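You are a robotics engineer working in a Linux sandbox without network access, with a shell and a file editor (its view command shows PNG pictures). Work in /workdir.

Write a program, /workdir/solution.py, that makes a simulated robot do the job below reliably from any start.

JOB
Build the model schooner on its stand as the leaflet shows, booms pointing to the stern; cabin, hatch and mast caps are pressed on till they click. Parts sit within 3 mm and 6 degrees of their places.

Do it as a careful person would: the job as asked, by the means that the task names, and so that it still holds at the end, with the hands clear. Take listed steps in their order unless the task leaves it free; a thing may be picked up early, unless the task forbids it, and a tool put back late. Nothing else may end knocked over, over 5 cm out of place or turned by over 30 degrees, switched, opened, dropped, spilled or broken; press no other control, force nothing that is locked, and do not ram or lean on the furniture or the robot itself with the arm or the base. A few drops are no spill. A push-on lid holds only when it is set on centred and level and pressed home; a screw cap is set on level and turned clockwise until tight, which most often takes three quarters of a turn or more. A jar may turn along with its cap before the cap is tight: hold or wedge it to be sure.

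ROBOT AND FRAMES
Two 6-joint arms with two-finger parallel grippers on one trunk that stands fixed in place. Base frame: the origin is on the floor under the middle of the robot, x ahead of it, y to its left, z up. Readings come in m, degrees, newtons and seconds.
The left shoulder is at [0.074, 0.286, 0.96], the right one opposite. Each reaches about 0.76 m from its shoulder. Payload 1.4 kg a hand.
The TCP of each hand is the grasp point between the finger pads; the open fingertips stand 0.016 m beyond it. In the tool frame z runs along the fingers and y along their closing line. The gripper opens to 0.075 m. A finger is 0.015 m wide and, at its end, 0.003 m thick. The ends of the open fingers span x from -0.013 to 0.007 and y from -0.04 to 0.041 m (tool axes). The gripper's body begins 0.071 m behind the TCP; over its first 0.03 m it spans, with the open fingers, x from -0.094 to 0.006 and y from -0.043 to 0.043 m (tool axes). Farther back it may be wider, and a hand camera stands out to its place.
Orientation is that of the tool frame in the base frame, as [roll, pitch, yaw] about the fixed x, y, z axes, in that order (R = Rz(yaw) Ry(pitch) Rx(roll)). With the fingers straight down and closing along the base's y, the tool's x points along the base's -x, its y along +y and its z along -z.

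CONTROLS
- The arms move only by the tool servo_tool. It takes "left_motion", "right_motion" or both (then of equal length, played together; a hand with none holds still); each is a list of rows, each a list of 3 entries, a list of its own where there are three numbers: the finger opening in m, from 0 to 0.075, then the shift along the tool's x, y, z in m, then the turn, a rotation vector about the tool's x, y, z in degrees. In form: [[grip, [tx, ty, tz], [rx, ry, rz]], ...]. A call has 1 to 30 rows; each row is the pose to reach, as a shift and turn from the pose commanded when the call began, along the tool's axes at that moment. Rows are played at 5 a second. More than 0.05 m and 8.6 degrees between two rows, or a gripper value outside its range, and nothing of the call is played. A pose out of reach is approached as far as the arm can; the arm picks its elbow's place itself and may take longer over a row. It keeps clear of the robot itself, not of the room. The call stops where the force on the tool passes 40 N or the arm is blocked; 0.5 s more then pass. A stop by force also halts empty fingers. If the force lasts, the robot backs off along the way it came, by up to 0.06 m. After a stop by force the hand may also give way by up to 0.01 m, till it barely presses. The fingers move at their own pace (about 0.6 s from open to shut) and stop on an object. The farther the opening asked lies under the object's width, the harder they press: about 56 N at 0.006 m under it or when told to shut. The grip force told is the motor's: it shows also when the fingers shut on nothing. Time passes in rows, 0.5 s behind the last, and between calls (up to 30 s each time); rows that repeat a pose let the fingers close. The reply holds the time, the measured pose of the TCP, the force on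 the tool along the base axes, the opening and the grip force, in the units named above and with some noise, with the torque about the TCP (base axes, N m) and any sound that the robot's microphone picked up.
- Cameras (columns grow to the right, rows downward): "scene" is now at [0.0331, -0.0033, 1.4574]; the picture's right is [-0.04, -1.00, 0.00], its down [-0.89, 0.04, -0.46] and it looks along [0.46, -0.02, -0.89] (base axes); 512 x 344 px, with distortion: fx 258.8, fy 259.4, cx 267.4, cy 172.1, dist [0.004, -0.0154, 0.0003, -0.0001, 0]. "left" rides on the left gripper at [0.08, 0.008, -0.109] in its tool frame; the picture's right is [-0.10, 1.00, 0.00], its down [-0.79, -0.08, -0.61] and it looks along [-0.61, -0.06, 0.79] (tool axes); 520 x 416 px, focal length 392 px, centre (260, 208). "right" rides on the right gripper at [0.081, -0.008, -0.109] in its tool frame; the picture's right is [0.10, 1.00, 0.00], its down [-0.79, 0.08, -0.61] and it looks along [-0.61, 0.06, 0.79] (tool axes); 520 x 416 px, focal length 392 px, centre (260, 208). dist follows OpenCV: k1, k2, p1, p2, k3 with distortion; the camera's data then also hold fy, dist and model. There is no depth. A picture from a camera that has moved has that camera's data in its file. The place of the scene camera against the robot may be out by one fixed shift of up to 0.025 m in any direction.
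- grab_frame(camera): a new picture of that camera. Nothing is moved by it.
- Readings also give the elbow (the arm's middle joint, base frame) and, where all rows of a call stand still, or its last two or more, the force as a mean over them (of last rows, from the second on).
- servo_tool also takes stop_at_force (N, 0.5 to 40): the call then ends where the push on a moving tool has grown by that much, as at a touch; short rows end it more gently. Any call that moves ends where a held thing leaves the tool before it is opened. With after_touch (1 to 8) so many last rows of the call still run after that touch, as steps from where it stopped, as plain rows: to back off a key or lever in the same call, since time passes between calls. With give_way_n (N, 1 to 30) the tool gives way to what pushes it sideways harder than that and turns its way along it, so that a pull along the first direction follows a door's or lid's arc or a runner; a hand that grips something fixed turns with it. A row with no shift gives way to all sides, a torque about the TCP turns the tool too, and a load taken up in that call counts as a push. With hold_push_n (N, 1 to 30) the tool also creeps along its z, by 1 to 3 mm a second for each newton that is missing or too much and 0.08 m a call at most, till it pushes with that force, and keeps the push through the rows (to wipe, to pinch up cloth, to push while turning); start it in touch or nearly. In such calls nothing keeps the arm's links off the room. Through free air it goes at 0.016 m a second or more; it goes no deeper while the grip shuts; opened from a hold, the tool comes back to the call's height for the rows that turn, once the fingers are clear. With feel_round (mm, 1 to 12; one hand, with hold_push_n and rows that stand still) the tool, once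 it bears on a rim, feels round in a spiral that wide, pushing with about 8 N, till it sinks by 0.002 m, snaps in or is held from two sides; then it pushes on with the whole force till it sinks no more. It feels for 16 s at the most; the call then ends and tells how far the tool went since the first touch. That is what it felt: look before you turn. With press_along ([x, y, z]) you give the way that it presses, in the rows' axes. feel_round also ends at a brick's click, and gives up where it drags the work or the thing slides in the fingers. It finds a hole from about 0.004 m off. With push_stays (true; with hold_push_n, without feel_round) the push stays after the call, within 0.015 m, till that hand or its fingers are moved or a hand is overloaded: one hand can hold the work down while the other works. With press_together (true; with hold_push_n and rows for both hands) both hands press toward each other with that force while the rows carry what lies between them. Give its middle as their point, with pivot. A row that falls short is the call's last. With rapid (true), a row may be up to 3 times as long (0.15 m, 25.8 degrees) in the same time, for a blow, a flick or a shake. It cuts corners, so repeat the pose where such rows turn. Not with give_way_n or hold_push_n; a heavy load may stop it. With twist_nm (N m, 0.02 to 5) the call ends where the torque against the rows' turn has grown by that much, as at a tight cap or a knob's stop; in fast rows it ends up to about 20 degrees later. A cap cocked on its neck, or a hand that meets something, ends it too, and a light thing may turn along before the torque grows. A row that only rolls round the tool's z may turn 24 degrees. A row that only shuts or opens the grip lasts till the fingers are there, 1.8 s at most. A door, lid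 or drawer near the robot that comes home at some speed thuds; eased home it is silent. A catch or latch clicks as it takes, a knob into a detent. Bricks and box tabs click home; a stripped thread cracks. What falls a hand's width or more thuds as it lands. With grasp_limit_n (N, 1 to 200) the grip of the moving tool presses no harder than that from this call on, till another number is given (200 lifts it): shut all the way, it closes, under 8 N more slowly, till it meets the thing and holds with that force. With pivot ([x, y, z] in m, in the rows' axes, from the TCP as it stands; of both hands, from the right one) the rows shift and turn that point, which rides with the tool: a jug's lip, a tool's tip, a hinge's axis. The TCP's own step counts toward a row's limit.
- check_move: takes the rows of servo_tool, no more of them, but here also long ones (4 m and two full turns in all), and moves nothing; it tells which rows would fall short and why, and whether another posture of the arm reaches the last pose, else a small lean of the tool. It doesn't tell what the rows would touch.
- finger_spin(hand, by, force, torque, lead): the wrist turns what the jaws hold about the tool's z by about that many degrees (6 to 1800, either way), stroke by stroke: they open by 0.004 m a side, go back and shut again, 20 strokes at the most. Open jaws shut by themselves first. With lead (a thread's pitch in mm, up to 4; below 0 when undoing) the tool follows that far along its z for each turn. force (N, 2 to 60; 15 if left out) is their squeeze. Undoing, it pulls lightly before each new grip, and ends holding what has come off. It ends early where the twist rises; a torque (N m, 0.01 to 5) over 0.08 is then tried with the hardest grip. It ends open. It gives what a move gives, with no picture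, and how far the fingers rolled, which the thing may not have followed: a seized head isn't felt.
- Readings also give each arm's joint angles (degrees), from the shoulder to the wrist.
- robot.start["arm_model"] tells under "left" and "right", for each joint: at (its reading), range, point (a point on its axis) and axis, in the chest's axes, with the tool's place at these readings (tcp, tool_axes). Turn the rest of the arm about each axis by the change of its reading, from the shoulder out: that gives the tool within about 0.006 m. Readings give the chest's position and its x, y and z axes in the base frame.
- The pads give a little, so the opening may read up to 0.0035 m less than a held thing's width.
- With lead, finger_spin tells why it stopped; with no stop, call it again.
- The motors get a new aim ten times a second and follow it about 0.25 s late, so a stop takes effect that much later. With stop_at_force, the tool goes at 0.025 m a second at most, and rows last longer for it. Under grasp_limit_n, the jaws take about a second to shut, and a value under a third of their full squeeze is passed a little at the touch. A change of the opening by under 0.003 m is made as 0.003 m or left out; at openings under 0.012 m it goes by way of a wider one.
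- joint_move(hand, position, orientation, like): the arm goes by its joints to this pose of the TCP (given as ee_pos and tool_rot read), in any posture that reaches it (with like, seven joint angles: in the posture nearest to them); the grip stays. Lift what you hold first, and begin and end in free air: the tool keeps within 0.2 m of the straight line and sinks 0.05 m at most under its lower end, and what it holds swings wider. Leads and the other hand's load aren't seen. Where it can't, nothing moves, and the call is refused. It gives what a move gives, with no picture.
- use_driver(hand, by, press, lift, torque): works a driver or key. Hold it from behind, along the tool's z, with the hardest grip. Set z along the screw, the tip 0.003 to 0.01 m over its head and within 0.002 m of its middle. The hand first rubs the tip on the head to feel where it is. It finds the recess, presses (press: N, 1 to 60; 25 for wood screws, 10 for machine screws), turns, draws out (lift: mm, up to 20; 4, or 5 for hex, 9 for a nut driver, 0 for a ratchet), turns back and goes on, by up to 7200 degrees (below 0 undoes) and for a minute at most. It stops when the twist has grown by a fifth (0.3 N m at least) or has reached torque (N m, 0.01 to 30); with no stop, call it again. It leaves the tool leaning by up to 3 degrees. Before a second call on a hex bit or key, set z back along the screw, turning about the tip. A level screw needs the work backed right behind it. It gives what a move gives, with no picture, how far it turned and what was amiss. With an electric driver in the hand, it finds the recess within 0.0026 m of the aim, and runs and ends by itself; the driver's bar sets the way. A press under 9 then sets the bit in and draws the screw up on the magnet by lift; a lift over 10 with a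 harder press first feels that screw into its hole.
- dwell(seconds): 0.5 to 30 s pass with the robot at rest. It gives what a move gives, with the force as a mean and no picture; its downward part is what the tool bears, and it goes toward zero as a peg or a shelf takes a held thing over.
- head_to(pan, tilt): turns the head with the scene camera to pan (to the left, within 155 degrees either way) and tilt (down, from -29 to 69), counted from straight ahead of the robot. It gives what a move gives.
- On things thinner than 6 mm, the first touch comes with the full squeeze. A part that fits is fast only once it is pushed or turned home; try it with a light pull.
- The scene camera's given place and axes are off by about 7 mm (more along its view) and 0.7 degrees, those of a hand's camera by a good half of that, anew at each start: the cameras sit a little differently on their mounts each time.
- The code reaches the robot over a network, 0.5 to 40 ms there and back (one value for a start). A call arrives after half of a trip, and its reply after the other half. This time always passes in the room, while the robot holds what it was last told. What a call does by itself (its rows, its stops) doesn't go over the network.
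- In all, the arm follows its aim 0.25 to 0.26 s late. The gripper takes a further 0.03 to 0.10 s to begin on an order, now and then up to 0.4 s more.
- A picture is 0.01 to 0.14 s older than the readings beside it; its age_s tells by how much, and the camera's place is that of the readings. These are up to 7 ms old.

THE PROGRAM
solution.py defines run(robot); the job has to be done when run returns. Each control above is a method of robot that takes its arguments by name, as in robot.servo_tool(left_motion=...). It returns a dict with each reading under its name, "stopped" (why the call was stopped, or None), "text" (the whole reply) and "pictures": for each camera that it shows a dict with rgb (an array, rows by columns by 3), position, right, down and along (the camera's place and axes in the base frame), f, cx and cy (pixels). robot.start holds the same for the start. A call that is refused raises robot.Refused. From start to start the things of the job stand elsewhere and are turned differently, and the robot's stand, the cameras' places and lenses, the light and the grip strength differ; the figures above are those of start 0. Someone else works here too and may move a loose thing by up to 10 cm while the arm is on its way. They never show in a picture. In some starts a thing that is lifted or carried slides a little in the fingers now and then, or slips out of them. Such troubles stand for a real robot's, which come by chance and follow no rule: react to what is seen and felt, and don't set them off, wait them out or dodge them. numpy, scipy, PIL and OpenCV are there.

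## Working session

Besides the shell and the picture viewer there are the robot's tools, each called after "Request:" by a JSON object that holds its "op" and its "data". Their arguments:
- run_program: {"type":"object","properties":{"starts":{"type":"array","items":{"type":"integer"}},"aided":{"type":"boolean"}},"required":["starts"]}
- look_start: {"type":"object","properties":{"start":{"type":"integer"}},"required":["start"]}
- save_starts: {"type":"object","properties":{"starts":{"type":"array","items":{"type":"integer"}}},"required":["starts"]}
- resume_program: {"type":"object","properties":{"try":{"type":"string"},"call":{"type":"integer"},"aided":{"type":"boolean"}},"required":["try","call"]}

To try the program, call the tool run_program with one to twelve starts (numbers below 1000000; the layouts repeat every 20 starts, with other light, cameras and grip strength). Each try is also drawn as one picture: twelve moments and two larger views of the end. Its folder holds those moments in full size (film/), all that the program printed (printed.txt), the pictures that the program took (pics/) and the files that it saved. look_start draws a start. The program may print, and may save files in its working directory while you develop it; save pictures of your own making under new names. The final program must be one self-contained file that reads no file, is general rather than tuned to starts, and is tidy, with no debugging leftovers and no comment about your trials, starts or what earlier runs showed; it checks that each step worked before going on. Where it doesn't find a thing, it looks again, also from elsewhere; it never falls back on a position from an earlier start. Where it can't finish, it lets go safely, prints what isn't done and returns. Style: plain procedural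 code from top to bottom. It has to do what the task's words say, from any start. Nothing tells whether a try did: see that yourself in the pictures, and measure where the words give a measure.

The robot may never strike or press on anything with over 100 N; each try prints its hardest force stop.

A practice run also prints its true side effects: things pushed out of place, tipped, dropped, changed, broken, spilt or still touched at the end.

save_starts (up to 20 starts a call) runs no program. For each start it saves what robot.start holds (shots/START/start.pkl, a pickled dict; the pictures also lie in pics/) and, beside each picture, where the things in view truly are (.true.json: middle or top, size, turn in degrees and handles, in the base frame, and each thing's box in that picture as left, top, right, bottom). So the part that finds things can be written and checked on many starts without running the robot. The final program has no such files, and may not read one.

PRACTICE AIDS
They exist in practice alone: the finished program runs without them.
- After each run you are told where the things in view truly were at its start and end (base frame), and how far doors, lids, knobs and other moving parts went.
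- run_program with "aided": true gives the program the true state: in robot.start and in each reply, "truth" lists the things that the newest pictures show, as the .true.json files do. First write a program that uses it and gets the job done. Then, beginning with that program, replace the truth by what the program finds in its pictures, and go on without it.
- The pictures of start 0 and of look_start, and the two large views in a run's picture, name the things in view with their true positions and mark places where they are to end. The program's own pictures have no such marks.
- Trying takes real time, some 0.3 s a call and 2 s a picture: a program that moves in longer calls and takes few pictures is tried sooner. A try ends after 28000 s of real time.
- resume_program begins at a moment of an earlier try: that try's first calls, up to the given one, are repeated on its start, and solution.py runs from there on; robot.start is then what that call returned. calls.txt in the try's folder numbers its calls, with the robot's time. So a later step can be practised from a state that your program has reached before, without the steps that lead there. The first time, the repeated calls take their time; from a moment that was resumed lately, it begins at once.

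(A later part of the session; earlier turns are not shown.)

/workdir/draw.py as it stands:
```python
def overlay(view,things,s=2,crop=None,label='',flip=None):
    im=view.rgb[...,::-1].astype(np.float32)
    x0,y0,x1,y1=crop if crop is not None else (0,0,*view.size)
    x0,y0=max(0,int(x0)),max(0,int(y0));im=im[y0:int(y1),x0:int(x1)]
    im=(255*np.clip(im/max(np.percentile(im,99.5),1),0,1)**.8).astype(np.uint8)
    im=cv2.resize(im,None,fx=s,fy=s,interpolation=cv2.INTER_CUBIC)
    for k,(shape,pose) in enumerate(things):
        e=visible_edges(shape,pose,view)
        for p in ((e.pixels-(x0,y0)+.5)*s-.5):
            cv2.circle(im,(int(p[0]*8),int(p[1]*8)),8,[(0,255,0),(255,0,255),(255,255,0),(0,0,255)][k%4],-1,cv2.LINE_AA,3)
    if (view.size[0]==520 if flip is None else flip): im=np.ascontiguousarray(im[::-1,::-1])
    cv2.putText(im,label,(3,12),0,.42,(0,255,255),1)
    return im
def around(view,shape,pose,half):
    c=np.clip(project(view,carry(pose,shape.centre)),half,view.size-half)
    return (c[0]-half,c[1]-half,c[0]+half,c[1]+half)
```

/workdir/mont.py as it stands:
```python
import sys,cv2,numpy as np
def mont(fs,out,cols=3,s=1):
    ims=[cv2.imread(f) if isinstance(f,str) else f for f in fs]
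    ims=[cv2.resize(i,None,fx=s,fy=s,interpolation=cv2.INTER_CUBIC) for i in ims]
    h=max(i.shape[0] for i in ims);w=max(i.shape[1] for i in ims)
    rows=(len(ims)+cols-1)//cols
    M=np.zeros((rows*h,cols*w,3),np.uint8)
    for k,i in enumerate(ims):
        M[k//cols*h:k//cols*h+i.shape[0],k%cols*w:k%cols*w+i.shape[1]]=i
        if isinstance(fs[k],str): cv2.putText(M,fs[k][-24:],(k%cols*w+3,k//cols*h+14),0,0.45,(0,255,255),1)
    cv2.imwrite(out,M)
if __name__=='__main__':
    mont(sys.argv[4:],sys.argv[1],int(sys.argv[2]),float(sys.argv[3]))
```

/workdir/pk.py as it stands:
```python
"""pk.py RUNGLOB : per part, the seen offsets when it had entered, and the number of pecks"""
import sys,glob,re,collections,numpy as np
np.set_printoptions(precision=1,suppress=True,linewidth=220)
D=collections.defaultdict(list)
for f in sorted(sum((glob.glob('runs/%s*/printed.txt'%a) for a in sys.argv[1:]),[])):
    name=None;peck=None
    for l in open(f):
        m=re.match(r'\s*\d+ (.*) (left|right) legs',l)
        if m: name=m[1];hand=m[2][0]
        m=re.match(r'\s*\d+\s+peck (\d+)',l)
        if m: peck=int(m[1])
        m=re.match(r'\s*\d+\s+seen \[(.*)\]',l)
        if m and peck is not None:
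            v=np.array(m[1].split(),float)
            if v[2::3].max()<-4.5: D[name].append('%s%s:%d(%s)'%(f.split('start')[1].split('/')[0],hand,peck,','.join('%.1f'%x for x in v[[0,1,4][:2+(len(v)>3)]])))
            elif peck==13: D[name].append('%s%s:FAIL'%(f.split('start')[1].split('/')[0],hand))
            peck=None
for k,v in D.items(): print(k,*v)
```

```bash
cd /workdir && cat src/j_main.py; cat devlog.py
```

```text
# ---------------------------------------------------------------- keeping track of things

TRIES = 10
SMALL = ("large gaff", "cabin", "hatch", "bowsprit", "cap", "cask", "helm", "mast", "jib", "small gaff")


def slab(xs, ys, top, pose=np.eye(4)):
    """A block that stands on the table, given in metres."""
    return block(np.divide(xs, MM), np.divide(ys, MM), (700, top / MM), 60), pose


def rope_off(things, margin=0.1):
    """Keeps the hands out of where these things may have got to."""
    corners = np.vstack([carry(pose, shape.corners) for shape, pose in placed(things)])
    (x, y, _), (far_x, far_y, _) = corners.min(0) - margin, corners.max(0) + margin
    world.fixtures["unseen"] = slab((x, far_x), (y, far_y), TRAY_TOP + (0.11 if named("stand") == [] or "stand" in [thing.name for thing in things] else 0.015))


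def note_walls():
    """The leaflet leans on the wall behind the table; at each side, another wall or table may begin just beyond the things."""
    sideways = np.concatenate([carry(pose_of(thing), thing.shape.corners)[:, 1] for thing in world.things] + [(-0.5, 0.45)])
    world.fixtures["left"] = slab((0, 0.9), sideways.max() + (0.02, 0.1), 1.4)
    world.fixtures["right"] = slab((0, 0.9), sideways.min() - (0.2, 0.12), 0.9)
    world.fixtures["back"] = slab((0.68, 0.9), (-0.7, 0.7), 1.3)
    for leaflet in named("leaflet"):
        world.fixtures["back"] = slab((0.15, 0.25), (-0.9, 0.9), 1.4, shifted(pose_of(leaflet), -Z * pose_of(leaflet)[2, 3]))


def table_cells():
    """The cells of the map where a part may lie."""
    places = MAP.places.reshape(-1, 3) + Z * 0.01
    free = (places[:, 0] > 0.17) & (places[:, 1] > -0.66)
    for shape, pose in (world.fixtures["left"], world.fixtures["back"]) if named("leaflet") else ():
        free &= clearance(shape, carry(inverse(pose), places)) > -0.05 * (shape is world.fixtures["left"][0])
    free = free.reshape(MAP.size[::-1])
    return free & ~cells_near(named("leaflet"), 0) if named("leaflet") else free


def look_from_the_head():
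    """Finds the big things in a picture of the whole table."""
    world.robot.head_to(pan=0, tilt=62)
    view = scene_picture()
    for name in filter(is_missing, BIG):
        for fit in candidates([view], name, MAP.places[..., 0] > 0.17)[:1]:
            log("  scene", name, round(fit.score, 2))  #D
            if fit.score > 0.75:
                pose = resting(name, turn(Z * heading(fit.pose[:3, 0])), carry(fit.pose, SHAPES[name].centre) * (1, 1, 0) + Z * TABLE)
                thing = add_thing(name, pose, spread((40, 40, 0.1), (0.05, 0.05, 5)))
                learn(thing, view.camera, *evidence(fit, pose, spread(1.5, 1)))
                aim_view(view)
    view.fits = {}; say("scene", None, view)  #D


def stock_tray():
    """The kit comes with the masts, the jib and the small gaff in their places on the tray; later views check that."""
    for name in ("mast", "jib", "small gaff"):
        for place in tray_stations(name):
            if is_missing(name):
                add_thing(name, place.local, spread((0.6, 0.6, 0.2), (0.7, 0.7, 0.1 if name == "mast" else 3)), place.parent, place)


def confirm(thing):
    """Looks for a thing where it was last seen, from up to three sides. Returns whether it is there."""
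    earlier, laden = [], any(other.parent is thing for other in world.things)
    slip = (thing, spread((40, 40, 0.1), (0.1, 0.1, 12)), frame(middle_of(thing))) if laden and thing.name == "stand" else shove_of(thing)
    for _ in range(2 + laden):
        arm = go_to_see([thing], middle_of(thing), 0.2 + (1.3 + laden) * min(thing.shape.radius, 0.12), earlier)
        if arm:
            view = look(arm, slip)
            say("confirm", thing, view)  #D
            earlier.append(view.pose[:3, 3])
            if shows(view, thing) and view.fits[thing].score > 0.55:
                thing.confirmed = True
                return True
    return False


def search(names, wanted, most):
    """Surveys the wanted cells of the map with the hands' cameras and finds the missing things of these names."""
    if any(map(is_missing, names)):
        find(names, survey(wanted & table_cells(), most), wanted & table_cells())


def search_everywhere(names):
    world.fixtures["unseen"] = slab((0.15, 0.9), (-0.7, 0.7), TRAY_TOP + (0.11 if is_missing("stand") or is_missing("large gaff") else 0.015))
    search(names, MAP.places[..., 0] < 0.8, 7)
    del world.fixtures["unseen"]


def look_round():
    """Calibrates the cameras and finds the kit, with the hands high till all tall things are known."""
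    note_walls()
    world.fixtures["unseen"] = slab((0.15, 0.9), (-0.7, 0.7), TRAY_TOP + 0.13)
    for arm in world.arms.values():
        park(arm)
        calibrate_mount(arm)
    look_from_the_head()
    stock_tray()
    note_walls()
    views = []
    for arm in world.arms.values():
        plain = [thing for thing in world.things if thing.name in BIG[:4]]
        for thing in sorted(plain, key=lambda thing: norm(middle_of(thing) - arm.parent.local[:3, 3]))[:3]:
            if go_to_see([thing], middle_of(thing), 0.38, arms=[arm]):
                views.append(look(arm))
                say("lock", thing, views[-1])  #D
        park(arm)
    kit = [thing for thing in world.things if thing.name != "leaflet"]
    wanted = table_cells() & (cells_near(kit, 0.15) if len(kit) > 8 else True)
    views += survey(wanted, 6)
    for thing in list(world.things):
        if thing.name != "leaflet" and thing in world.things and not any(shows(view, thing) for view in views) and not confirm(thing):
            forget(thing)
    lacked_tray, world.lost = is_missing("tray"), []
    find(BIG, views, wanted)
    if lacked_tray:
        stock_tray()
    note_walls()
    for tray in named("tray"):
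        find(["large gaff"], views, cells_near([tray], 0))
    find(["large gaff"], views, wanted)
    if not is_missing("large gaff"):
        world.fixtures["unseen"] = slab((0.15, 0.9), (-0.7, 0.7), TRAY_TOP + 0.015)
    find(SMALL[1:], views, wanted)
    search_everywhere(BIG + SMALL)
    note_walls()
    report_things(); dump_world('world.pkl')  #D


def take_stock():
    """Frees a held part, and looks again for all that isn't where it was."""
    world.fixtures.pop("unseen", None)
    for load in filter(None, map(load_of, world.arms.values())):
        check_hold(load)
        if load.socket:
            lift(load)
    doubted = [thing for thing in world.things if thing.misses >= 2 and thing.parent not in world.arms.values()
               and (is_loose(thing) or thing.name == "stand")]
    for arm in world.arms.values() if doubted or world.lost else ():
        park(arm)
    for thing in doubted:
        rope_off([thing])
        if thing.misses >= 2 and not confirm(thing):
            if world.fitted and thing.name == "stand":
                raise Trouble("the stand isn't where it was")
            forget(thing)
    while world.lost:
        lost = world.lost.pop()
        rope_off([lost])
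        search([lost.name], cells_near([lost], 0.13), 2)
        search_everywhere([lost.name])
        report_things()  #D
    world.fixtures.pop("unseen", None)


def need(name):
    """The loose things of this name; they are looked for if none is known."""
    for _ in range(2):
        things = [thing for thing in named(name) if thing not in world.fitted.values()]
        if things:
            return things
        search_everywhere([name])
    raise Trouble("the %s can't be found" % name)


# ---------------------------------------------------------------- making room

def neighbours_of(thing, distance):
    """The loose things within that distance, the nearest first."""
    gaps = {other: apart(*placed([other, thing]), distance) for other in world.things if other is not thing and is_loose(other)}
    return sorted((other for other in gaps if gaps[other] < distance), key=gaps.get)


def lies_on(other, thing):
    """Whether lifting the thing would lift the other one too."""
    return not other.socket and not thing.socket and middle_of(other)[2] > middle_of(thing)[2] - 0.02 and apart(
        (thing.shape, shifted(pose_of(thing), Z * 0.006)), *placed([other]), 0.01) < min(0, apart(*placed([thing, other]), 0.01) - MM)


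def drag_free(thing):
    """Drags a thing to where it has more room and is more easily reached."""
    pose, options = shifted(pose_of(thing), Z * 0.003), []
    around = boxed([(placed(other for other in world.things if other is not thing), 0)])
    on_table = carry(pose, thing.shape.corners)[:, 2].min() < TABLE + 0.008
    for angle, length in itertools.product(np.arange(16) * np.pi / 8, (0.03, 0.06, 0.09)[:3 if on_table else 1]):
        shift = turn(Z * angle) @ X * length
        rooms = [gap([(thing.shape, shifted(pose, shift * share))], around, 0.04, floor=0) for share in np.linspace(0, 1, 5)]
        place = middle_of(thing) + shift
        if min(rooms[1:]) > min(rooms[0], 0.005) - 0.5 * MM and (world.table @ (*place[:2], 1)).max() < -0.01:
            far = min(norm((place - arm.parent.local[:3, 3])[:2]) for arm in world.arms.values())
            options.append((abs(far - 0.33) + max(0, 0.28 - place[0]) - 1.5 * rooms[-1] + world.random.uniform(0, 0.01), len(options), shift))
    for _, _, shift in sorted(options)[:6]:
        plan = plan_drag(thing, shift)
        if plan:
            return drag(thing, shift, plan)
    raise NoRoute("the %s can't be dragged" % thing.name)


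def set_aside(thing):
    """Puts a held thing down anywhere; if the fingers are in the way, from a little above."""
    for height in (0, 0.005, 0.012):
        places = [station(shifted(each.local, Z * height), cost=each.cost, final=True) for each in free_stations(thing, 60)]
        plan = plan_route(thing, [station(pose_of(thing))] + places, 1)
        if plan:
            thing.out = plan.out
            return put_down(thing, plan.to)
    raise Trouble("there is no place to put the %s down" % thing.name)


def put_away(thing, patience=1):
    if thing.parent in world.arms.values():
        return set_aside(thing)
    move(thing, free_stations(thing, 30, True) or free_stations(thing, 100, True), patience)


def move(thing, stations, patience=2):
    """Transfers a thing; what lies on it goes first, and room is made if there is no way."""
    for load in filter(None, map(load_of, world.arms.values())):
        if load is not thing:
            set_aside(load)
    for other in neighbours_of(thing, 0.004) if patience else ():
        if lies_on(other, thing):
            log("  burden", other.name)  #D
            put_away(other, patience - 1)
    try:
        return transfer(thing, stations)
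    except NoRoute:
        if thing.parent in world.arms.values():
            set_aside(thing)
        elif patience:
            make_room(thing)
        raise


def make_room(thing):
    """Drags a far thing nearer; else takes a neighbour away, or drags the thing from it."""
    far = min(norm((middle_of(thing) - arm.parent.local[:3, 3])[:2]) for arm in world.arms.values()) > 0.5
    others = [other for other in neighbours_of(thing, 0.07) if not lies_on(thing, other)]
    for other in [thing] * far + others[:4] + [thing]:
        try:
            if other is not thing:
                return put_away(other, 0)
            if not thing.socket and "gaff" not in thing.name:
                return drag_free(thing)
        except NoRoute:
            continue


# ---------------------------------------------------------------- the job

def choose_site():
    """Where to build: athwart the robot, well within the reach of both arms, with little to clear away."""
    stand, tray, options = need("stand")[0], need("tray")[0], []
    world.table = ConvexHull(np.vstack([carry(pose_of(thing), thing.shape.corners)[:, :2] for thing in world.things])).equations
    now = *pose_of(stand)[:2, 3], heading(pose_of(stand)[:3, 0]) / DEG
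    for x, y, yaw in [now, *world.random.uniform((0.36, -0.1, -115), (0.5, 0.18, -70), (300, 3))]:
        site = frame((x, y, TABLE), turn(Z * yaw * DEG))
        cost = ((x - 0.42) / 0.05) ** 2 + (y / 0.08) ** 2 + ((yaw + 95) / 25) ** 2 + 1.5 * bool(options)
        cost += sum(100 if thing is tray or thing.socket else 3 if thing.name in PLANKS else 1.5
                    for thing in world.things if thing is not stand and in_the_yard(thing.name, pose_of(thing), site))
        options.append((cost, len(options), site))
    world.site = min(options)[2]
    log("site", world.site[:2, 3] * 1000, round(heading(world.site[:, 0]) / DEG), round(min(options)[0], 1))  #D


def clear_the_yard(but=None):
    for thing in list(world.things):
        if is_loose(thing) and thing is not but and not thing.socket and in_the_yard(thing.name, pose_of(thing), world.site, 0.7):
            put_away(thing, 2)


def place_the_stand():
    stand, place = need("stand")[0], station(world.site, final=True)
    if stand.parent or np.any(np.greater(error_of(stand, place), (0.02, 10 * DEG))):
        clear_the_yard()
        move(stand, [place])
    world.site = pose_of(stand)


def is_within(thing, place, share=1.0):
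    return np.all(np.less(error_of(thing, place), (2.3 * MM * share, 3.6 * DEG * share)))


def is_seated(thing, place, eyes):
    """Looks from two sides whether a part sits as it should."""
    earlier = []
    loosen(thing, spread((0.3, 0.3, 1), (0.5, 0.5, 2)))
    for eye in [*eyes, None, None]:
        if len(earlier) < 2:
            eye = eye or go_to_see([thing], middle_of(thing), 0.2 + thing.shape.radius, earlier)
        if len(earlier) < 2 and eye:
            view = look(eye, *map(shove_of, named("stand")), (thing, spread((2, 2, 6), (4, 4, 10))))
            say("check", thing, view, place.parent)  #D
            earlier += [view.pose[:3, 3]] * shows(view, thing)
    thing.misses = 0 if earlier else 2
    report_seat(thing, place)  #D
    return earlier and is_within(thing, place)


def note_fitted(seat, thing, place):
    """The part is where its seat puts it, but for what play it has there."""
    free = thing.name in ("cabin", "hatch", "small gaff", "large gaff") + ROUND
    yaw = heading((inverse(pose_of(place)) @ pose_of(thing))[:3, 0]) * free
    doubt = spread((0.2, 0.2, 0.15), (0.4, 0.4, 0.1) if thing.name == "mast" else (0.15, 0.15, 0.2 if thing.name in PLANKS else 1))
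    reset(thing, place.parent, place.local @ frame(axes=turn(Z * yaw)), doubt)
    world.fitted[seat] = thing


def fit_part(seat):
    """Brings a part to its seat, or goes on with one that is partly there, and checks it."""
    if not world.fitted and not any(thing.socket for thing in named("keel")):
        place_the_stand()
    stations = seat_stations(seat)
    place, world.site = stations[0], pose_of(named("stand")[0])
    thing = min(need(SEATS[seat][0]), key=lambda thing: (thing.parent not in world.arms.values(), beside(thing, place)))
    if not is_in_line(thing, place):
        clear_the_yard(thing)
        eyes = move(thing, stations)
    elif thing.name in CLICKING and not thing.clicked and error_of(thing, place)[1] < 3.6 * DEG:
        eyes = press_on(thing)
    else:
        eyes = [] if is_within(thing, place) else adjust(thing, place)
    if not is_seated(thing, place, eyes):
        raise Trouble("the %s doesn't sit as it should" % seat)
    if thing.name in CLICKING and not thing.clicked:
        raise Trouble("the %s hasn't clicked" % seat)
    note_fitted(seat, thing, place)
    log("FITTED", seat)  #D


def check_the_ship():
    """Looks the ship over from both sides; what has come out of place counts as not fitted again."""
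    parts = {seat: part for seat, part in world.fitted.items() if part.name not in (*PLANKS, "mast")}
    for part in parts.values():
        loosen(part, spread((0.2, 0.2, 0.7), (0.3, 0.3, 5 if "gaff" in part.name else 1)))
    middle, views = middle_of(world.fitted["deck"]) + Z * 0.05, []
    for arm in world.arms.values():
        if go_to_see([parts["large gaff"], parts["jib"]], middle, 0.34, [view.pose[:3, 3] for view in views], arms=[arm]):
            views.append(look(arm, *map(shove_of, named("stand"))))
            say("ship", world.fitted["deck"], views[-1])  #D
    for seat, part in parts.items():
        place = seat_stations(seat)[0]
        if not (any(shows(view, part) for view in views) and is_within(part, place) or is_seated(part, place, [])):
            del world.fitted[seat]


def persist(step, *arguments):
    """Does a step; after trouble it takes stock and tries again."""
    for _ in range(TRIES):
        try:
            take_stock()
            return step(*arguments)
        except Trouble as trouble:
            print("Trouble:", trouble)
            log("TROUBLE")  #D
    raise Trouble("a step has failed again and again")


def empty_hands():
    for arm in world.arms.values():
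        if load_of(arm):
            set_aside(load_of(arm))
    for arm in world.arms.values():
        park(arm)


def run(robot):
    begin(robot)
    try:
        persist(look_round)
        persist(choose_site)
        for _ in range(3):
            for seat in SEATS:
                if seat not in world.fitted:
                    persist(fit_part, seat)
            persist(check_the_ship)
            if len(world.fitted) == len(SEATS):
                break
    except Trouble as trouble:
        print("Giving up:", trouble)
    try:
        persist(empty_hands)
    except Trouble:
        print("The hands couldn't be cleared.")
    missing = [seat for seat in SEATS if seat not in world.fitted]
    print("Not done: " + ", ".join(missing) if missing else "The schooner is built.")


import pickle as _pickle, time as _time, traceback as _tb
TRUE = {'model stand':'stand','model cask':'cask','model bowsprit':'bowsprit','model cabin':'cabin','cargo hatch':'hatch','model mast':'mast','large gaff sail':'large gaff','small gaff sail':'small gaff','jib sail':'jib','model helm':'helm','black keel':'keel','red hull plank':'red plank','white hull plank':'white plank','yellow hull plank':'yellow plank','blue hull plank':'blue plank','model deck':'deck','mast cap':'cap'}
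def log(*a): print('%4.0f' % getattr(world.robot, 'clock', 0), *a)
def _truth(thing, pool=None):
    c = middle_of(thing)
    return min((t for t in (world.robot.truth if pool is None else pool) if TRUE.get(t['name']) == thing.name), key=lambda t: norm(np.array(t['centre']) - c), default=None)
def _err(thing, pool=None):
    t = _truth(thing, pool)
    return [] if t is None else ['err', ((np.array(t['centre']) - middle_of(thing)) * 1000).round().astype(int)]
def _shot(what, thing, view, n=None, extra=()):
    world.robot.shots.append(dict(n=n or world.robot.pics, what=what, thing=thing.name if thing else '', rgb=view.rgb, pose=view.pose if extra else pose_of(view.camera), focal=view.focal, centre=view.centre,
        things=[(t.name, pose_of(t), t is thing) for t in world.things] + list(extra), arms={h: (a.parent.local, a.q, a.width) for h, a in world.arms.items()}, hand=getattr(view.camera.parent, 'name', 'scene')))
def say(what, thing, view, *more):
    out = []
    for t in dict.fromkeys(t for t in (thing, *more) if t):
        f = view.fits.get(t)
        out.append(t.name[:6] + (' %s%.2f/%.2f/%.0f s%.0f' % ('' if f.good else 'BAD ', f.support, f.score, f.count, f.surprise) if f else ' unseen'))
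    bad = [t.name[:6] for t, f in view.fits.items() if not f.good and t is not thing]
    log('  #%d' % view.number, what, *out, 'n%d' % len(view.fits), *(['bad', *bad] if bad else []), *(_err(thing) if thing else []))
    _shot(what, thing, view, view.number)
def say_fits(name, pose, fits, views):
    log('  inspect', name, pose[:3, 3] * 1000, *['#%d' % v.number for v in views], *['%s %.2f/%.2f/%.0f' % (f.name, f.support, f.score, f.merit) for f in fits[:1] + [f for f in fits if norm(step_between(f.pose, fits[0].pose)[3:]) > .5 or f.name != fits[0].name][:1]])
    for v in views: _shot('inspect ' + name, None, v, v.number, [(f.name, f.pose, True) for f in fits[:1]] or [(name, pose, True)])
def report_things():
    pool = list(world.robot.seen.values())
    out = [(t.name[:6], *_err(t, pool)[1:]) for t in world.things if t.name not in ('tray', 'leaflet') and t not in world.fitted.values()]
    log('THINGS missing', [n for n in SHAPES if is_missing(n)], 'off', *[o for o in out if len(o) < 2 or norm(o[1]) > 3.5])
def dump_world(name):
    _pickle.dump(dict(things=[(t.name, pose_of(t), t.socket and (t.socket.local, t.socket.depth)) for t in world.things], fixtures={k: (s.corners, p) for k, (s, p) in world.fixtures.items()},
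        arms={h: (a.parent.local, a.errors, a.camera.local) for h, a in world.arms.items()}, truth=list(getattr(world.robot, 'seen', {}).values())), open(name, 'wb'))
def report_seat(thing, place):
    t = _truth(thing)
    e = min((step_between(pose_of(place) @ s, pose_of(thing)) for s in spins_of(thing.name)), key=lambda s: norm(s[3:]))
    log('  seat', thing.name, e * (1000, 1000, 1000, 57, 57, 57), *(['true', (np.array(t['centre']) - carry(pose_of(place), thing.shape.centre)) * 1000, 'yaw', round(wrap(t['yaw'] * DEG - heading(pose_of(place)[:3, 0])) / DEG), 'tilt', t['tilt']] if t else []))
_make_view = make_view
def make_view(picture):
    v = _make_view(picture); v.number = getattr(world.robot, 'pics', 0) if hasattr(world, 'robot') else 0
    return v
class _Log:
    def __init__(self, robot):
        self._robot, self.start, self.Refused, self.log = robot, robot.start, robot.Refused, []
        self.clock = 0; self.pics = 0; self.truth = []; self.shots = []; self.seen = {}; self.t0 = _time.time()
        self.log.append(dict(call='start', reply=robot.start))
    def __getattr__(self, name):
        def call(**kw):
            if LIMIT and self.clock > LIMIT: raise KeyboardInterrupt
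            reply = getattr(self._robot, name)(**kw)
            self.clock = reply.get('clock', self.clock)
            if name == 'grab_frame':
                self.pics += 1; self.truth = reply.get('truth') or []
                for t in self.truth: self.seen[t['name'], tuple(np.round(np.array(t['centre'][:2]) / .03)) if TRUE.get(t['name']) in ROUND else 0] = t
            small = {k: v for k, v in reply.items() if k != 'pictures'}
            self.log.append(dict(call=name, kw=kw, reply=small, pic=self.pics, command={h: a.command.copy() for h, a in getattr(world, 'arms', {}).items()}))
            return reply
        return call
_persist = persist
def persist(step, *a):
    global TRIES
    easy = a and a[0] not in PLANKS and 'mast' not in a[0]
    TRIES = 5 if easy else 10
    try: return _persist(step, *a)
    except Trouble:
        if not easy: raise
        log('SKIPPED', *a)
_run = run
def run(robot):
    np.set_printoptions(precision=1, suppress=True, linewidth=200)
    lg = _Log(robot)
    try: _run(lg)
    except KeyboardInterrupt: print('LIMIT')
    except Exception: print('CRASH', _tb.format_exc()[-1500:])
    for s in lg.shots: s['rgb'] = cv2.imencode('.jpg', s['rgb'], [1, 97])[1]
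    _pickle.dump(lg.log, open('log.pkl', 'wb')); _pickle.dump(lg.shots, open('shots.pkl', 'wb'))
    print('END clock', lg.clock, 'pics', lg.pics, 'calls', len(lg.log), 'real', round(_time.time() - lg.t0), 'cpu', round(_time.process_time()), 'fitted', len(world.fitted))
    print('.' * 2000)
```

```bash
cd /workdir && export OMP_NUM_THREADS=1 OPENBLAS_NUM_THREADS=1; cat t50.py | head -60; python pk.py 015 | tail -30; cat fake.py
```

```text
from ev2 import *
import ev2
def variant(scale,depth,rot):
    def evidence(fit,pose,noise):
        v=G['_view'];ray=carry(pose,G['_shape'].centre)-v.pose[:3,3]
        noise=spread(.08,rot);noise[:3,:3]+=np.outer(ray,ray)*depth**2
        L=lever(pose[:3,3]-carry(pose,G['_shape'].centre));noise=L@noise@L.T
        I=fit.information*scale
        d=np.linalg.inv(np.eye(6)+I@noise);return d@I,d@(fit.pull*scale+I@step_between(pose,fit.pose))
    G['evidence']=evidence
m0=G['measure']
def m(view,thing): G['_view']=view;G['_shape']=thing.shape;return m0(view,thing)
G['measure']=m
for a in ev2.ARG:
    variant(*map(float,a.split(',')));R=evaluate(a,others=False)
print([(r[0],r[1][:3],c[1][0]['n'],r[3][:2].round(1).tolist()) for r,c in zip(R,cases) if norm(r[3][:2])>1.5])
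keel 140r:0(0.8,0.1,0.1) 141r:0(0.2,0.2,-0.2) 142l:0(2.4,-0.2,-0.2) 143l:0(1.8,-0.1,-0.2) 147r:0(0.5,-0.1,-0.2) 148l:0(0.8,-0.2,-0.2) 148l:1(0.5,-0.4,0.0) 149l:FAIL 149l:2(-1.8,-1.9,-2.3) 149l:8(1.3,-0.8,-0.7) 152l:0(2.4,-0.7,-0.5) 152l:10(3.1,-0.8,-0.8) 152l:13(3.4,-1.0,-0.2) 152l:8(2.5,-0.7,-0.5) 152l:10(1.3,-1.1,-0.8) 154l:1(-0.1,-0.6,-0.4) 156l:2(3.2,0.1,-0.1) 156l:8(1.5,-0.9,-0.8) 157l:0(1.4,-1.0,-1.1) 159l:0(0.1,-1.2,-1.4)
red plank 140l:0(-1.1,-0.6,-0.7) 141r:0(0.2,0.5,0.4) 141r:0(0.7,0.3,0.3) 142l:0(0.3,0.4,0.1) 143l:2(1.6,-0.5,-0.4) 147l:0(0.5,-0.0,-0.2) 148l:0(0.6,-0.3,-0.3) 149l:2(-6.2,-1.4,-1.6) 149l:10(-7.6,-1.9,-1.5) 149l:FAIL 149l:1(1.0,-1.1,-0.8) 152l:1(-0.5,-0.9,-0.7) 152r:0(0.4,-0.5,-0.5) 154l:1(0.7,-0.9,-0.8) 156l:0(0.0,0.2,-0.2) 157l:0(-0.7,0.0,-0.5) 159l:0(0.2,0.4,0.3)
white plank 140r:0(0.2,-0.7,-0.9) 142l:0(0.2,-0.4,-0.4) 143l:0(0.8,-0.2,-0.5) 147l:0(0.2,0.0,0.0) 148l:0(0.3,-0.3,-0.4) 149l:1(2.8,-0.6,-0.4) 149l:3(1.7,0.3,1.3) 152l:0(-0.0,-1.0,-0.7) 154l:0(0.7,-0.1,-0.2) 156l:0(0.1,-0.6,-0.9) 159l:0(-0.9,-0.2,-0.4)
yellow plank 140l:1(0.3,-1.1,-1.0) 142l:0(-0.3,0.2,-0.3) 143l:0(-0.1,0.2,0.3) 147l:0(-0.3,0.4,0.7) 148l:0(1.0,-0.2,0.2) 149l:8(2.8,-0.6,0.3) 149l:10(2.9,-0.3,-0.3) 149l:13(2.4,-0.1,0.7) 152l:1(0.4,-0.8,-0.9) 154l:0(0.3,0.3,-0.1) 156l:0(-0.4,-0.8,-1.1) 159l:0(0.5,-0.4,-0.4)
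blue plank 140l:4(0.1,-2.3,-2.2) 140r:0(-0.2,-1.0,-1.2) 142l:0(0.6,0.6,0.6) 143l:FAIL 143l:0(0.1,-1.2,-1.3) 147l:1(0.7,-0.8,-0.8) 148l:0(0.7,0.0,-0.1) 152l:0(0.7,0.2,-0.0) 154l:0(0.8,-0.3,-0.5) 156l:0(-0.1,-0.4,-0.6) 159l:0(0.5,-0.4,-0.2)
deck 140l:2(-2.2,-2.2,-2.2) 140l:4(-0.5,-2.1,-1.7) 142l:0(0.1,0.0,0.3) 143l:0(0.1,-0.6,-0.7) 147l:0(0.0,-0.5,-0.7) 148l:0(-0.2,-0.6,-0.7) 152l:0(0.7,-0.1,-0.1) 154l:0(-0.2,-0.3,-0.5) 156l:0(-0.1,-0.6,-0.8) 159l:0(0.7,-0.5,-0.4)
jib 140r:FAIL
cabin 142r:0(0.3,-0.5) 143l:0(0.8,-0.1) 147l:0(0.8,-0.0) 148l:0(0.2,-0.1) 152r:0(0.0,3.2) 152r:1(0.9,3.1) 152r:3(0.7,1.2) 154r:3(-0.2,0.2) 156l:0(-0.5,0.5) 159r:0(-1.1,-0.5)
hatch 142r:0(-0.6,-1.6) 142l:0(1.9,1.6) 142l:1(-0.3,0.4) 142l:0(0.7,0.5) 143r:0(-0.2,-1.4) 148l:1(-0.5,-0.4) 152r:0(0.8,0.7) 154r:0(-0.2,4.0) 154r:3(0.2,-1.1) 156r:0(-0.6,0.2) 156l:0(0.8,-0.8) 159r:0(-0.8,-1.0)
helm 143l:0(5.6,-2.0) 143l:2(0.6,-1.2) 143l:1(0.7,-1.2) 147l:0(-0.5,0.9) 147l:0(1.4,-0.2) 154l:6(10.0,-0.7) 154l:FAIL 154l:1(-0.3,-0.9) 154l:FAIL 156l:0(-0.3,-0.9) 156l:2(0.2,-1.0) 159r:0(0.3,-0.4)
bowsprit 147r:3(0.9,1.2) 159r:0(1.2,0.4)
cask 156r:0(0.2,0.6) 159l:3(-0.2,1.5) 159r:0(-1.1,-0.2)
mast 159r:0(0.0,-0.2) 159r:0(0.1,-0.0)
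"""fake.py layout.. : kinematic dry run of the whole job with the true layout"""
import sys,pickle,time,os,numpy as np
from scipy.spatial.transform import Rotation
g={};exec(compile(open('/workdir/solution.py').read(),'/workdir/solution.py','exec'),g);globals().update({k:v for k,v in g.items() if k!='__name__'})
class Fake:
    class Refused(Exception):pass
    def __init__(s,n):
        s.start=pickle.load(open(f'/workdir/shots/{n}/start.pkl','rb'));s.T={h:read_tool(s.start,h) for h in HANDS};s.w={h:.075 for h in HANDS};s.t=0;s.hold=0
        s.m={h:inverse(s.T[h])@make_view(s.start['pictures'][h]).pose for h in HANDS}
    def reply(s):
        s.t+=.5;r=dict(stopped=None,text='',clock=s.t,left_force=0,right_force=0)
        for h in HANDS: r.update({h+'_ee_pos':s.T[h][:3,3],h+'_tool_rot':Rotation.from_matrix(s.T[h][:3,:3]).as_euler('xyz',degrees=True),h+'_width':s.w[h]})
        return r
    def servo_tool(s,**k):
        for h in HANDS:
            if h+'_motion' in k:
                last=np.eye(4)
                for w,t,r in k[h+'_motion']:
                    T=frame(t,turn(np.radians(r)));d=step_between(last,T);last=T;s.t+=.2
                    assert norm(d[:3])<.05 and norm(d[3:])<np.radians(8.6),d
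                s.T[h]=s.T[h]@T;s.w[h]=max(w,s.hold-.001)
        return s.reply()
    def joint_move(s,hand,position,orientation): s.T[hand]=frame(position,Rotation.from_euler('xyz',orientation,degrees=True).as_matrix());return s.reply()
    def head_to(s,**k):return s.reply()
def true_pose(t):
    k=TRUE[t['name']];sh=SHAPES[k];R=turn(Z*t['yaw']*DEG);ti=t['tilt']
    if ti>3: R=R@(turn(Y*ti*DEG) if k in('cask',) or k=='bowsprit' and ti<20 else turn(-Y*ti*DEG) if k=='helm' else turn(X*ti*DEG))
    P=frame(t['centre']-R@sh.centre,R)
    if k=='bowsprit' and ti<20: P=shifted(P,Z*(TABLE-carry(P,sh.corners)[:,2].min()))
    if k in PLANKS or k=='stand': P[2,3]=TABLE
    return P
def setup(n):
    T=pickle.load(open('/workdir/v/layouts.pkl','rb'))[n]
    m=sorted([t for t in T if t['name']=='model mast'],key=lambda t:-t['centre'][1])[0]
    add_thing('tray',frame([*m['centre'][:2],TRAY_TOP],turn(Z*(m['yaw']+90)*DEG)),spread(1,1));stock_tray()
    for t in T:
        if TRUE[t['name']] not in('mast','jib','small gaff'):
            th=add_thing(TRUE[t['name']],true_pose(t),spread(1,1))
            if th.name=='large gaff': th.socket=next((p for p in tray_stations(th.name) if norm(step_between(pose_of(p),pose_of(th))[:3])<.005),None)
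    far=max(carry(p,s.corners)[:,0].max() for s,p in placed(world.things))
    add_thing('leaflet',frame((max(.68,far-.1),0,TABLE)),spread(1,1));note_walls()
    for k in SMALL+BIG:
        while is_missing(k):
            g['world'].table=np.array([[1.,0,-.6]]);world.site=frame((.42,0,TABLE),turn(-Z*1.6));th=add_thing(k,np.eye(4),spread(1,1));th.local=free_stations(th,1)[0].local;print('made up',k)
    for a in world.arms.values(): park(a)
def fake_look(arm,*slips):
    world.robot.pics+=1
    for t in world.things: t.misses=0
    return Record(pose=pose_of(arm.camera),camera=arm.camera,fits={t:Record(good=True,score=1) for t in world.things})
def fake_grasp(thing,plan): world.robot._robot.hold=plan.width;return grasp(thing,plan)
def fake_press(arm,clicks): world.clicks+=1
def fake_let_go(thing,socket):
    if socket: arm=thing.parent;glide(arm,tool_for(thing,socket,0))
    let_go(thing,socket)
def quiet(*a):
    if VERB or not str(a[0]).startswith('  ') and a[0]!='FITTED': log(*a)
VERB=os.environ.get('V')
g.update(look=fake_look,say=lambda *a:0,report_seat=lambda *a:0,grasp=fake_grasp,press=fake_press,let_go=fake_let_go,log=quiet,aim_for=lambda arm,q,push:np.clip(q-(arm.errors*error_terms(arm,q)).sum(0),LOWEST,HIGHEST),search=lambda *a:0,note_trim=lambda *a:0)
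if __name__=='__main__':
    os.chdir('/tmp')
    for n in map(int,sys.argv[1:]):
        print('=== layout',n);g['look_round']=lambda:setup(n);g['print']=lambda *a:(print(*a,flush=True) if str(a[0]).strip(".") else 0);run(Fake(n))
```

```bash
cd /workdir && grep -h "mount" runs/01[345]_*/printed.txt | awk '{printf "%s ", $4}'; echo; head -70 runs/015_start149/printed.txt | cut -c1-170; cat shv.py; cat dev.py
```

```text
0.65 0.65 0.74 0.62 0.65 0.63 0.65 0.63 0.64 0.56 0.7 0.56 0.34 0.65 0.24 0.59 0.65 0.32 0.35 0.6 0.48 0.52 0.56 0.43 0.53 0.59 0.69 0.57 0.6 0.33 0.66 0.62 0.6 0.6 
   5   mount left 0.56
   9   mount right 0.43
  10   scene stand 0.87
  10   scene blue plank 0.91
  10   scene yellow plank 0.93
  10   scene tray 0.91
  10   scene deck 0.95
  10   scene keel 0.86
  10   scene leaflet 1.01
  10   scene white plank 0.93
  10   #3 scene n0
  32   #4 lock blue p 0.77/1.12/221 s5 n5 err [1 1 0]
  37   #5 lock yellow 0.68/1.00/185 s4 n5 err [ 2 -3  0]
  41   #6 lock stand 0.67/0.99/363 s5 n5 err [4 0 0]
  49   #7 lock stand 0.69/0.96/351 s7 n7 err [12  2  0]
  55   #8 lock blue p 0.62/0.97/189 s1 n4 err [14  0  0]
  57   #9 lock yellow 0.69/1.00/177 s1 n4 err [13  0  0]
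  67   #10 survey n4
  69   #11 survey n5
  73   #12 survey n4
  75   #13 survey n4 bad leafle
  81   #14 survey n4
  84   #15 survey n6
  90   #16 survey n5
  92   #17 survey n6 bad small 
  95   #18 survey n6 bad stand tray mast mast leafle
  98   #19 survey n3
 106   #20 survey n1
 118   #21 survey n3 bad stand
 164   inspect red plank [420.  104.2 740.3] #22 #23 red plank 0.65/0.79/53 red plank 0.32/0.47/9
 204   inspect large gaff [ 479.1 -335.9  764.5] #24 #25 large gaff 0.44/0.70/40 large gaff 0.11/0.27/-25
 226   inspect cabin [ 275.8 -239.2  758.5] #26 #27 cabin 0.32/0.57/9 cabin 0.32/0.48/6
 239   inspect cabin [231.5 210.4 765.5] #28 #29 cabin 0.17/0.44/-5 cabin 0.16/0.43/-6
 248   inspect cabin [ 344.1 -115.7  757.8] #30 #31 cabin 0.14/0.27/-17 cabin 0.11/0.27/-20
 258   inspect cabin [434.2 205.  767.8] #32 #33 cabin 0.15/0.34/-13 cabin 0.11/0.31/-18
 269   inspect cabin [433.3 246.6 769.9] #34 #35 cabin 0.12/0.38/-11 cabin 0.13/0.36/-11
 282   inspect hatch [ 281.1 -430.   753.5] #36 #37 hatch 0.39/0.75/24 hatch 0.35/0.69/23
 294   inspect bowsprit [ 360.9 -136.   748.8] #38 #39 bowsprit 0.67/1.01/75 bowsprit 0.50/0.83/47
 310   inspect cap [ 440.7 -333.4  765.3] #40 #41 cap 0.79/1.06/28 cap 0.37/0.66/12
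 328   inspect cap [ 367.1 -355.4  765.1] #42 #43 cap 0.49/0.63/11 cap 0.28/0.45/3
 339   inspect cask [ 481.3 -443.2  749.4] #44 #45 cask 0.36/0.48/3 cask 0.18/0.35/-4
 357   inspect cask [ 657.6 -196.   748.9] #46 #47 cask 0.51/0.75/18 cask 0.43/0.63/9
 370   inspect cask [ 584.  -372.7  771.5] #48 #49 cask 0.15/0.12/-1 helm 0.27/0.30/-1
 383   inspect helm [ 580.7 -356.8  772.5] #50 #51 cask 0.20/0.20/-2 cask 0.20/0.19/-3
 391   #52 survey n7
 395   #53 survey n2
 403   #54 survey n0
 404   #55 survey n0
 412   #56 survey n4
 417   #57 survey n6
 418   #58 survey n12
 422   #59 survey n8 bad stand keel leafle
 425   #60 survey n5 bad leafle
 428   #61 survey n9 bad cap
 432   #62 survey n5 bad hatch cap
 436   #63 survey n5
 439   #64 survey n0
 443   #65 survey n6 bad cap cap
 460   inspect cabin [ 281.2 -237.   758.2] #66 #67 cabin 0.38/0.65/25 cabin 0.26/0.52/9
 470   inspect cask [ 480.9 -554.6  747.2] #68 #69 cask 0.26/0.40/1 cask 0.19/0.31/-2
 481   inspect cask [ 228.3 -373.7  747.7] #70 #71 cask 0.09/0.12/-9 cask 0.07/0.10/-12
 494   inspect helm [ 483.  -555.3  745.6] #72 #73 cask 0.36/0.54/7 cask 0.25/0.39/0
 494 THINGS missing ['cask', 'helm'] off ('stand', array([  5, -11,   0])) ('blue p', array([22, -6,  0])) ('yellow', array([ 20, -10,   0])) ('deck', array([22, -2,  0])
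 494 site [441.2  19.2] -90 4.8
 494 red plank left legs 1 value 3.8 width 42.7 tilt 5 to [548.5 208.1 740. ]
 504   #74 hover red pl 0.47/0.73/75 s3 n3 err [12 -9  1]
 506   slipped red plank 0.68 0.8 [ 1.1  0.7  0.   0.  -0.   0.5]
 506   #75 hover red pl 0.56/0.80/76 s1 n3 err [11 -9  1]
 509   grip miss [ 0.1  0.1 -0. ]
 511   width 41.8 of 42.7 moved [-0.5  0.2 -0.5]
"""shv.py RUN scale cols n[:half] ...  -> v/a.png (overlay of the believed state on logged pictures)"""
import dev;dev.load(globals());from dev import *
from mont import mont
def shot_view(s):
    v=make_view(dict(rgb=s['rgb'] if s['rgb'].ndim==3 else cv2.imdecode(s['rgb'],1),f=s['focal'],cx=s['centre'][0]+.5,cy=s['centre'][1]+.5,position=s['pose'][:3,3],right=s['pose'][:3,0],down=s['pose'][:3,1],along=s['pose'][:3,2]))
    v.own=[]
    for h,(base,q,w) in s['arms'].items():
        b=arm_bodies(Record(parent=Record(local=base),name=h,q=q,width=w));v.own+=b[:3] if h==s['hand'] else b
    return v
def draw(s,scale,half=None,bare=False):
    v=shot_view(s);T=[(SHAPES[n],p,m) for n,p,m in s['things']];main=[t for t in T if t[2]] or T[:1]
    crop=None
    if half: c=np.clip(project(v,carry(main[0][1],main[0][0].centre*(.3 if main[0][0].radius>.04 else 1))),half,v.size-half);crop=(c[0]-half,c[1]-half,c[0]+half,c[1]+half)
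    im=overlay(v,[],scale,crop,flip=False);x0,y0=(int(crop[0]),int(crop[1])) if crop else (0,0)
    for t in ([] if bare else T):
        v.blockers=v.own+[u[:2] for u in T if u is not t]
        for p in (visible_edges(t[0],t[1],v).pixels-(x0,y0)+.5)*scale-.5: cv2.circle(im,(int(p[0]*8),int(p[1]*8)),7,(0,255,0) if t[2] else (255,0,255),-1,cv2.LINE_AA,3)
    if s['hand']!='scene': im=np.ascontiguousarray(im[::-1,::-1])
    cv2.putText(im,'%d %s %s'%(s['n'],s['what'],s['thing']),(3,12),0,.42,(0,255,255),1);return im
if __name__=='__main__':
    ims=[];scale=float(sys.argv[1]);cols=int(sys.argv[2])
    for a in sys.argv[3:]:
        if '_start' in a: S={s['n']:s for s in pickle.load(open('runs/'+a+'/shots.pkl','rb'))};continue
        n,*h=a.rstrip('b').split(':');ims.append(draw(S[int(n)],scale,int(h[0]) if h else None,a.endswith('b')))
    mont(ims,'v/a.png',cols)
import pickle,glob,sys,time
import numpy as np
np.set_printoptions(precision=3, suppress=True, linewidth=200)
def load(g,files=None):
    src=''.join(open(f).read() for f in sorted(glob.glob('/workdir/src/*.py')) if files is None or f.split('/')[-1][0] in files)
    open('/tmp/_all.py','w').write(src)
    exec(compile(src,'/tmp/_all.py','exec'),g)
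    exec(open('/workdir/draw.py').read(),g)
```

```bash
cd /workdir && export OMP_NUM_THREADS=1 OPENBLAS_NUM_THREADS=1; python shv.py 1 3 015_start149 4 6 7 9 16 18; grep -H "mount" runs/015_*/printed.txt | awk '{printf "%s %s %s; ", substr($1,15,3), $4,$5}'; ls runs/015_start149
```

```text
140 left 0.7; 140 right 0.56; 141 left 0.34; 141 right 0.65; 142 left 0.24; 142 right 0.59; 143 left 0.65; 143 right 0.32; 147 left 0.35; 147 right 0.6; 148 left 0.48; 148 right 0.52; 149 left 0.56; 149 right 0.43; 152 left 0.53; 152 right 0.59; 154 left 0.69; 154 right 0.57; 156 left 0.6; 156 right 0.33; 157 left 0.66; 157 right 0.62; 159 left 0.6; 159 right 0.6; calls.txt
film.png
log.pkl
printed.txt
shots.pkl
solution.py
world.pkl
```

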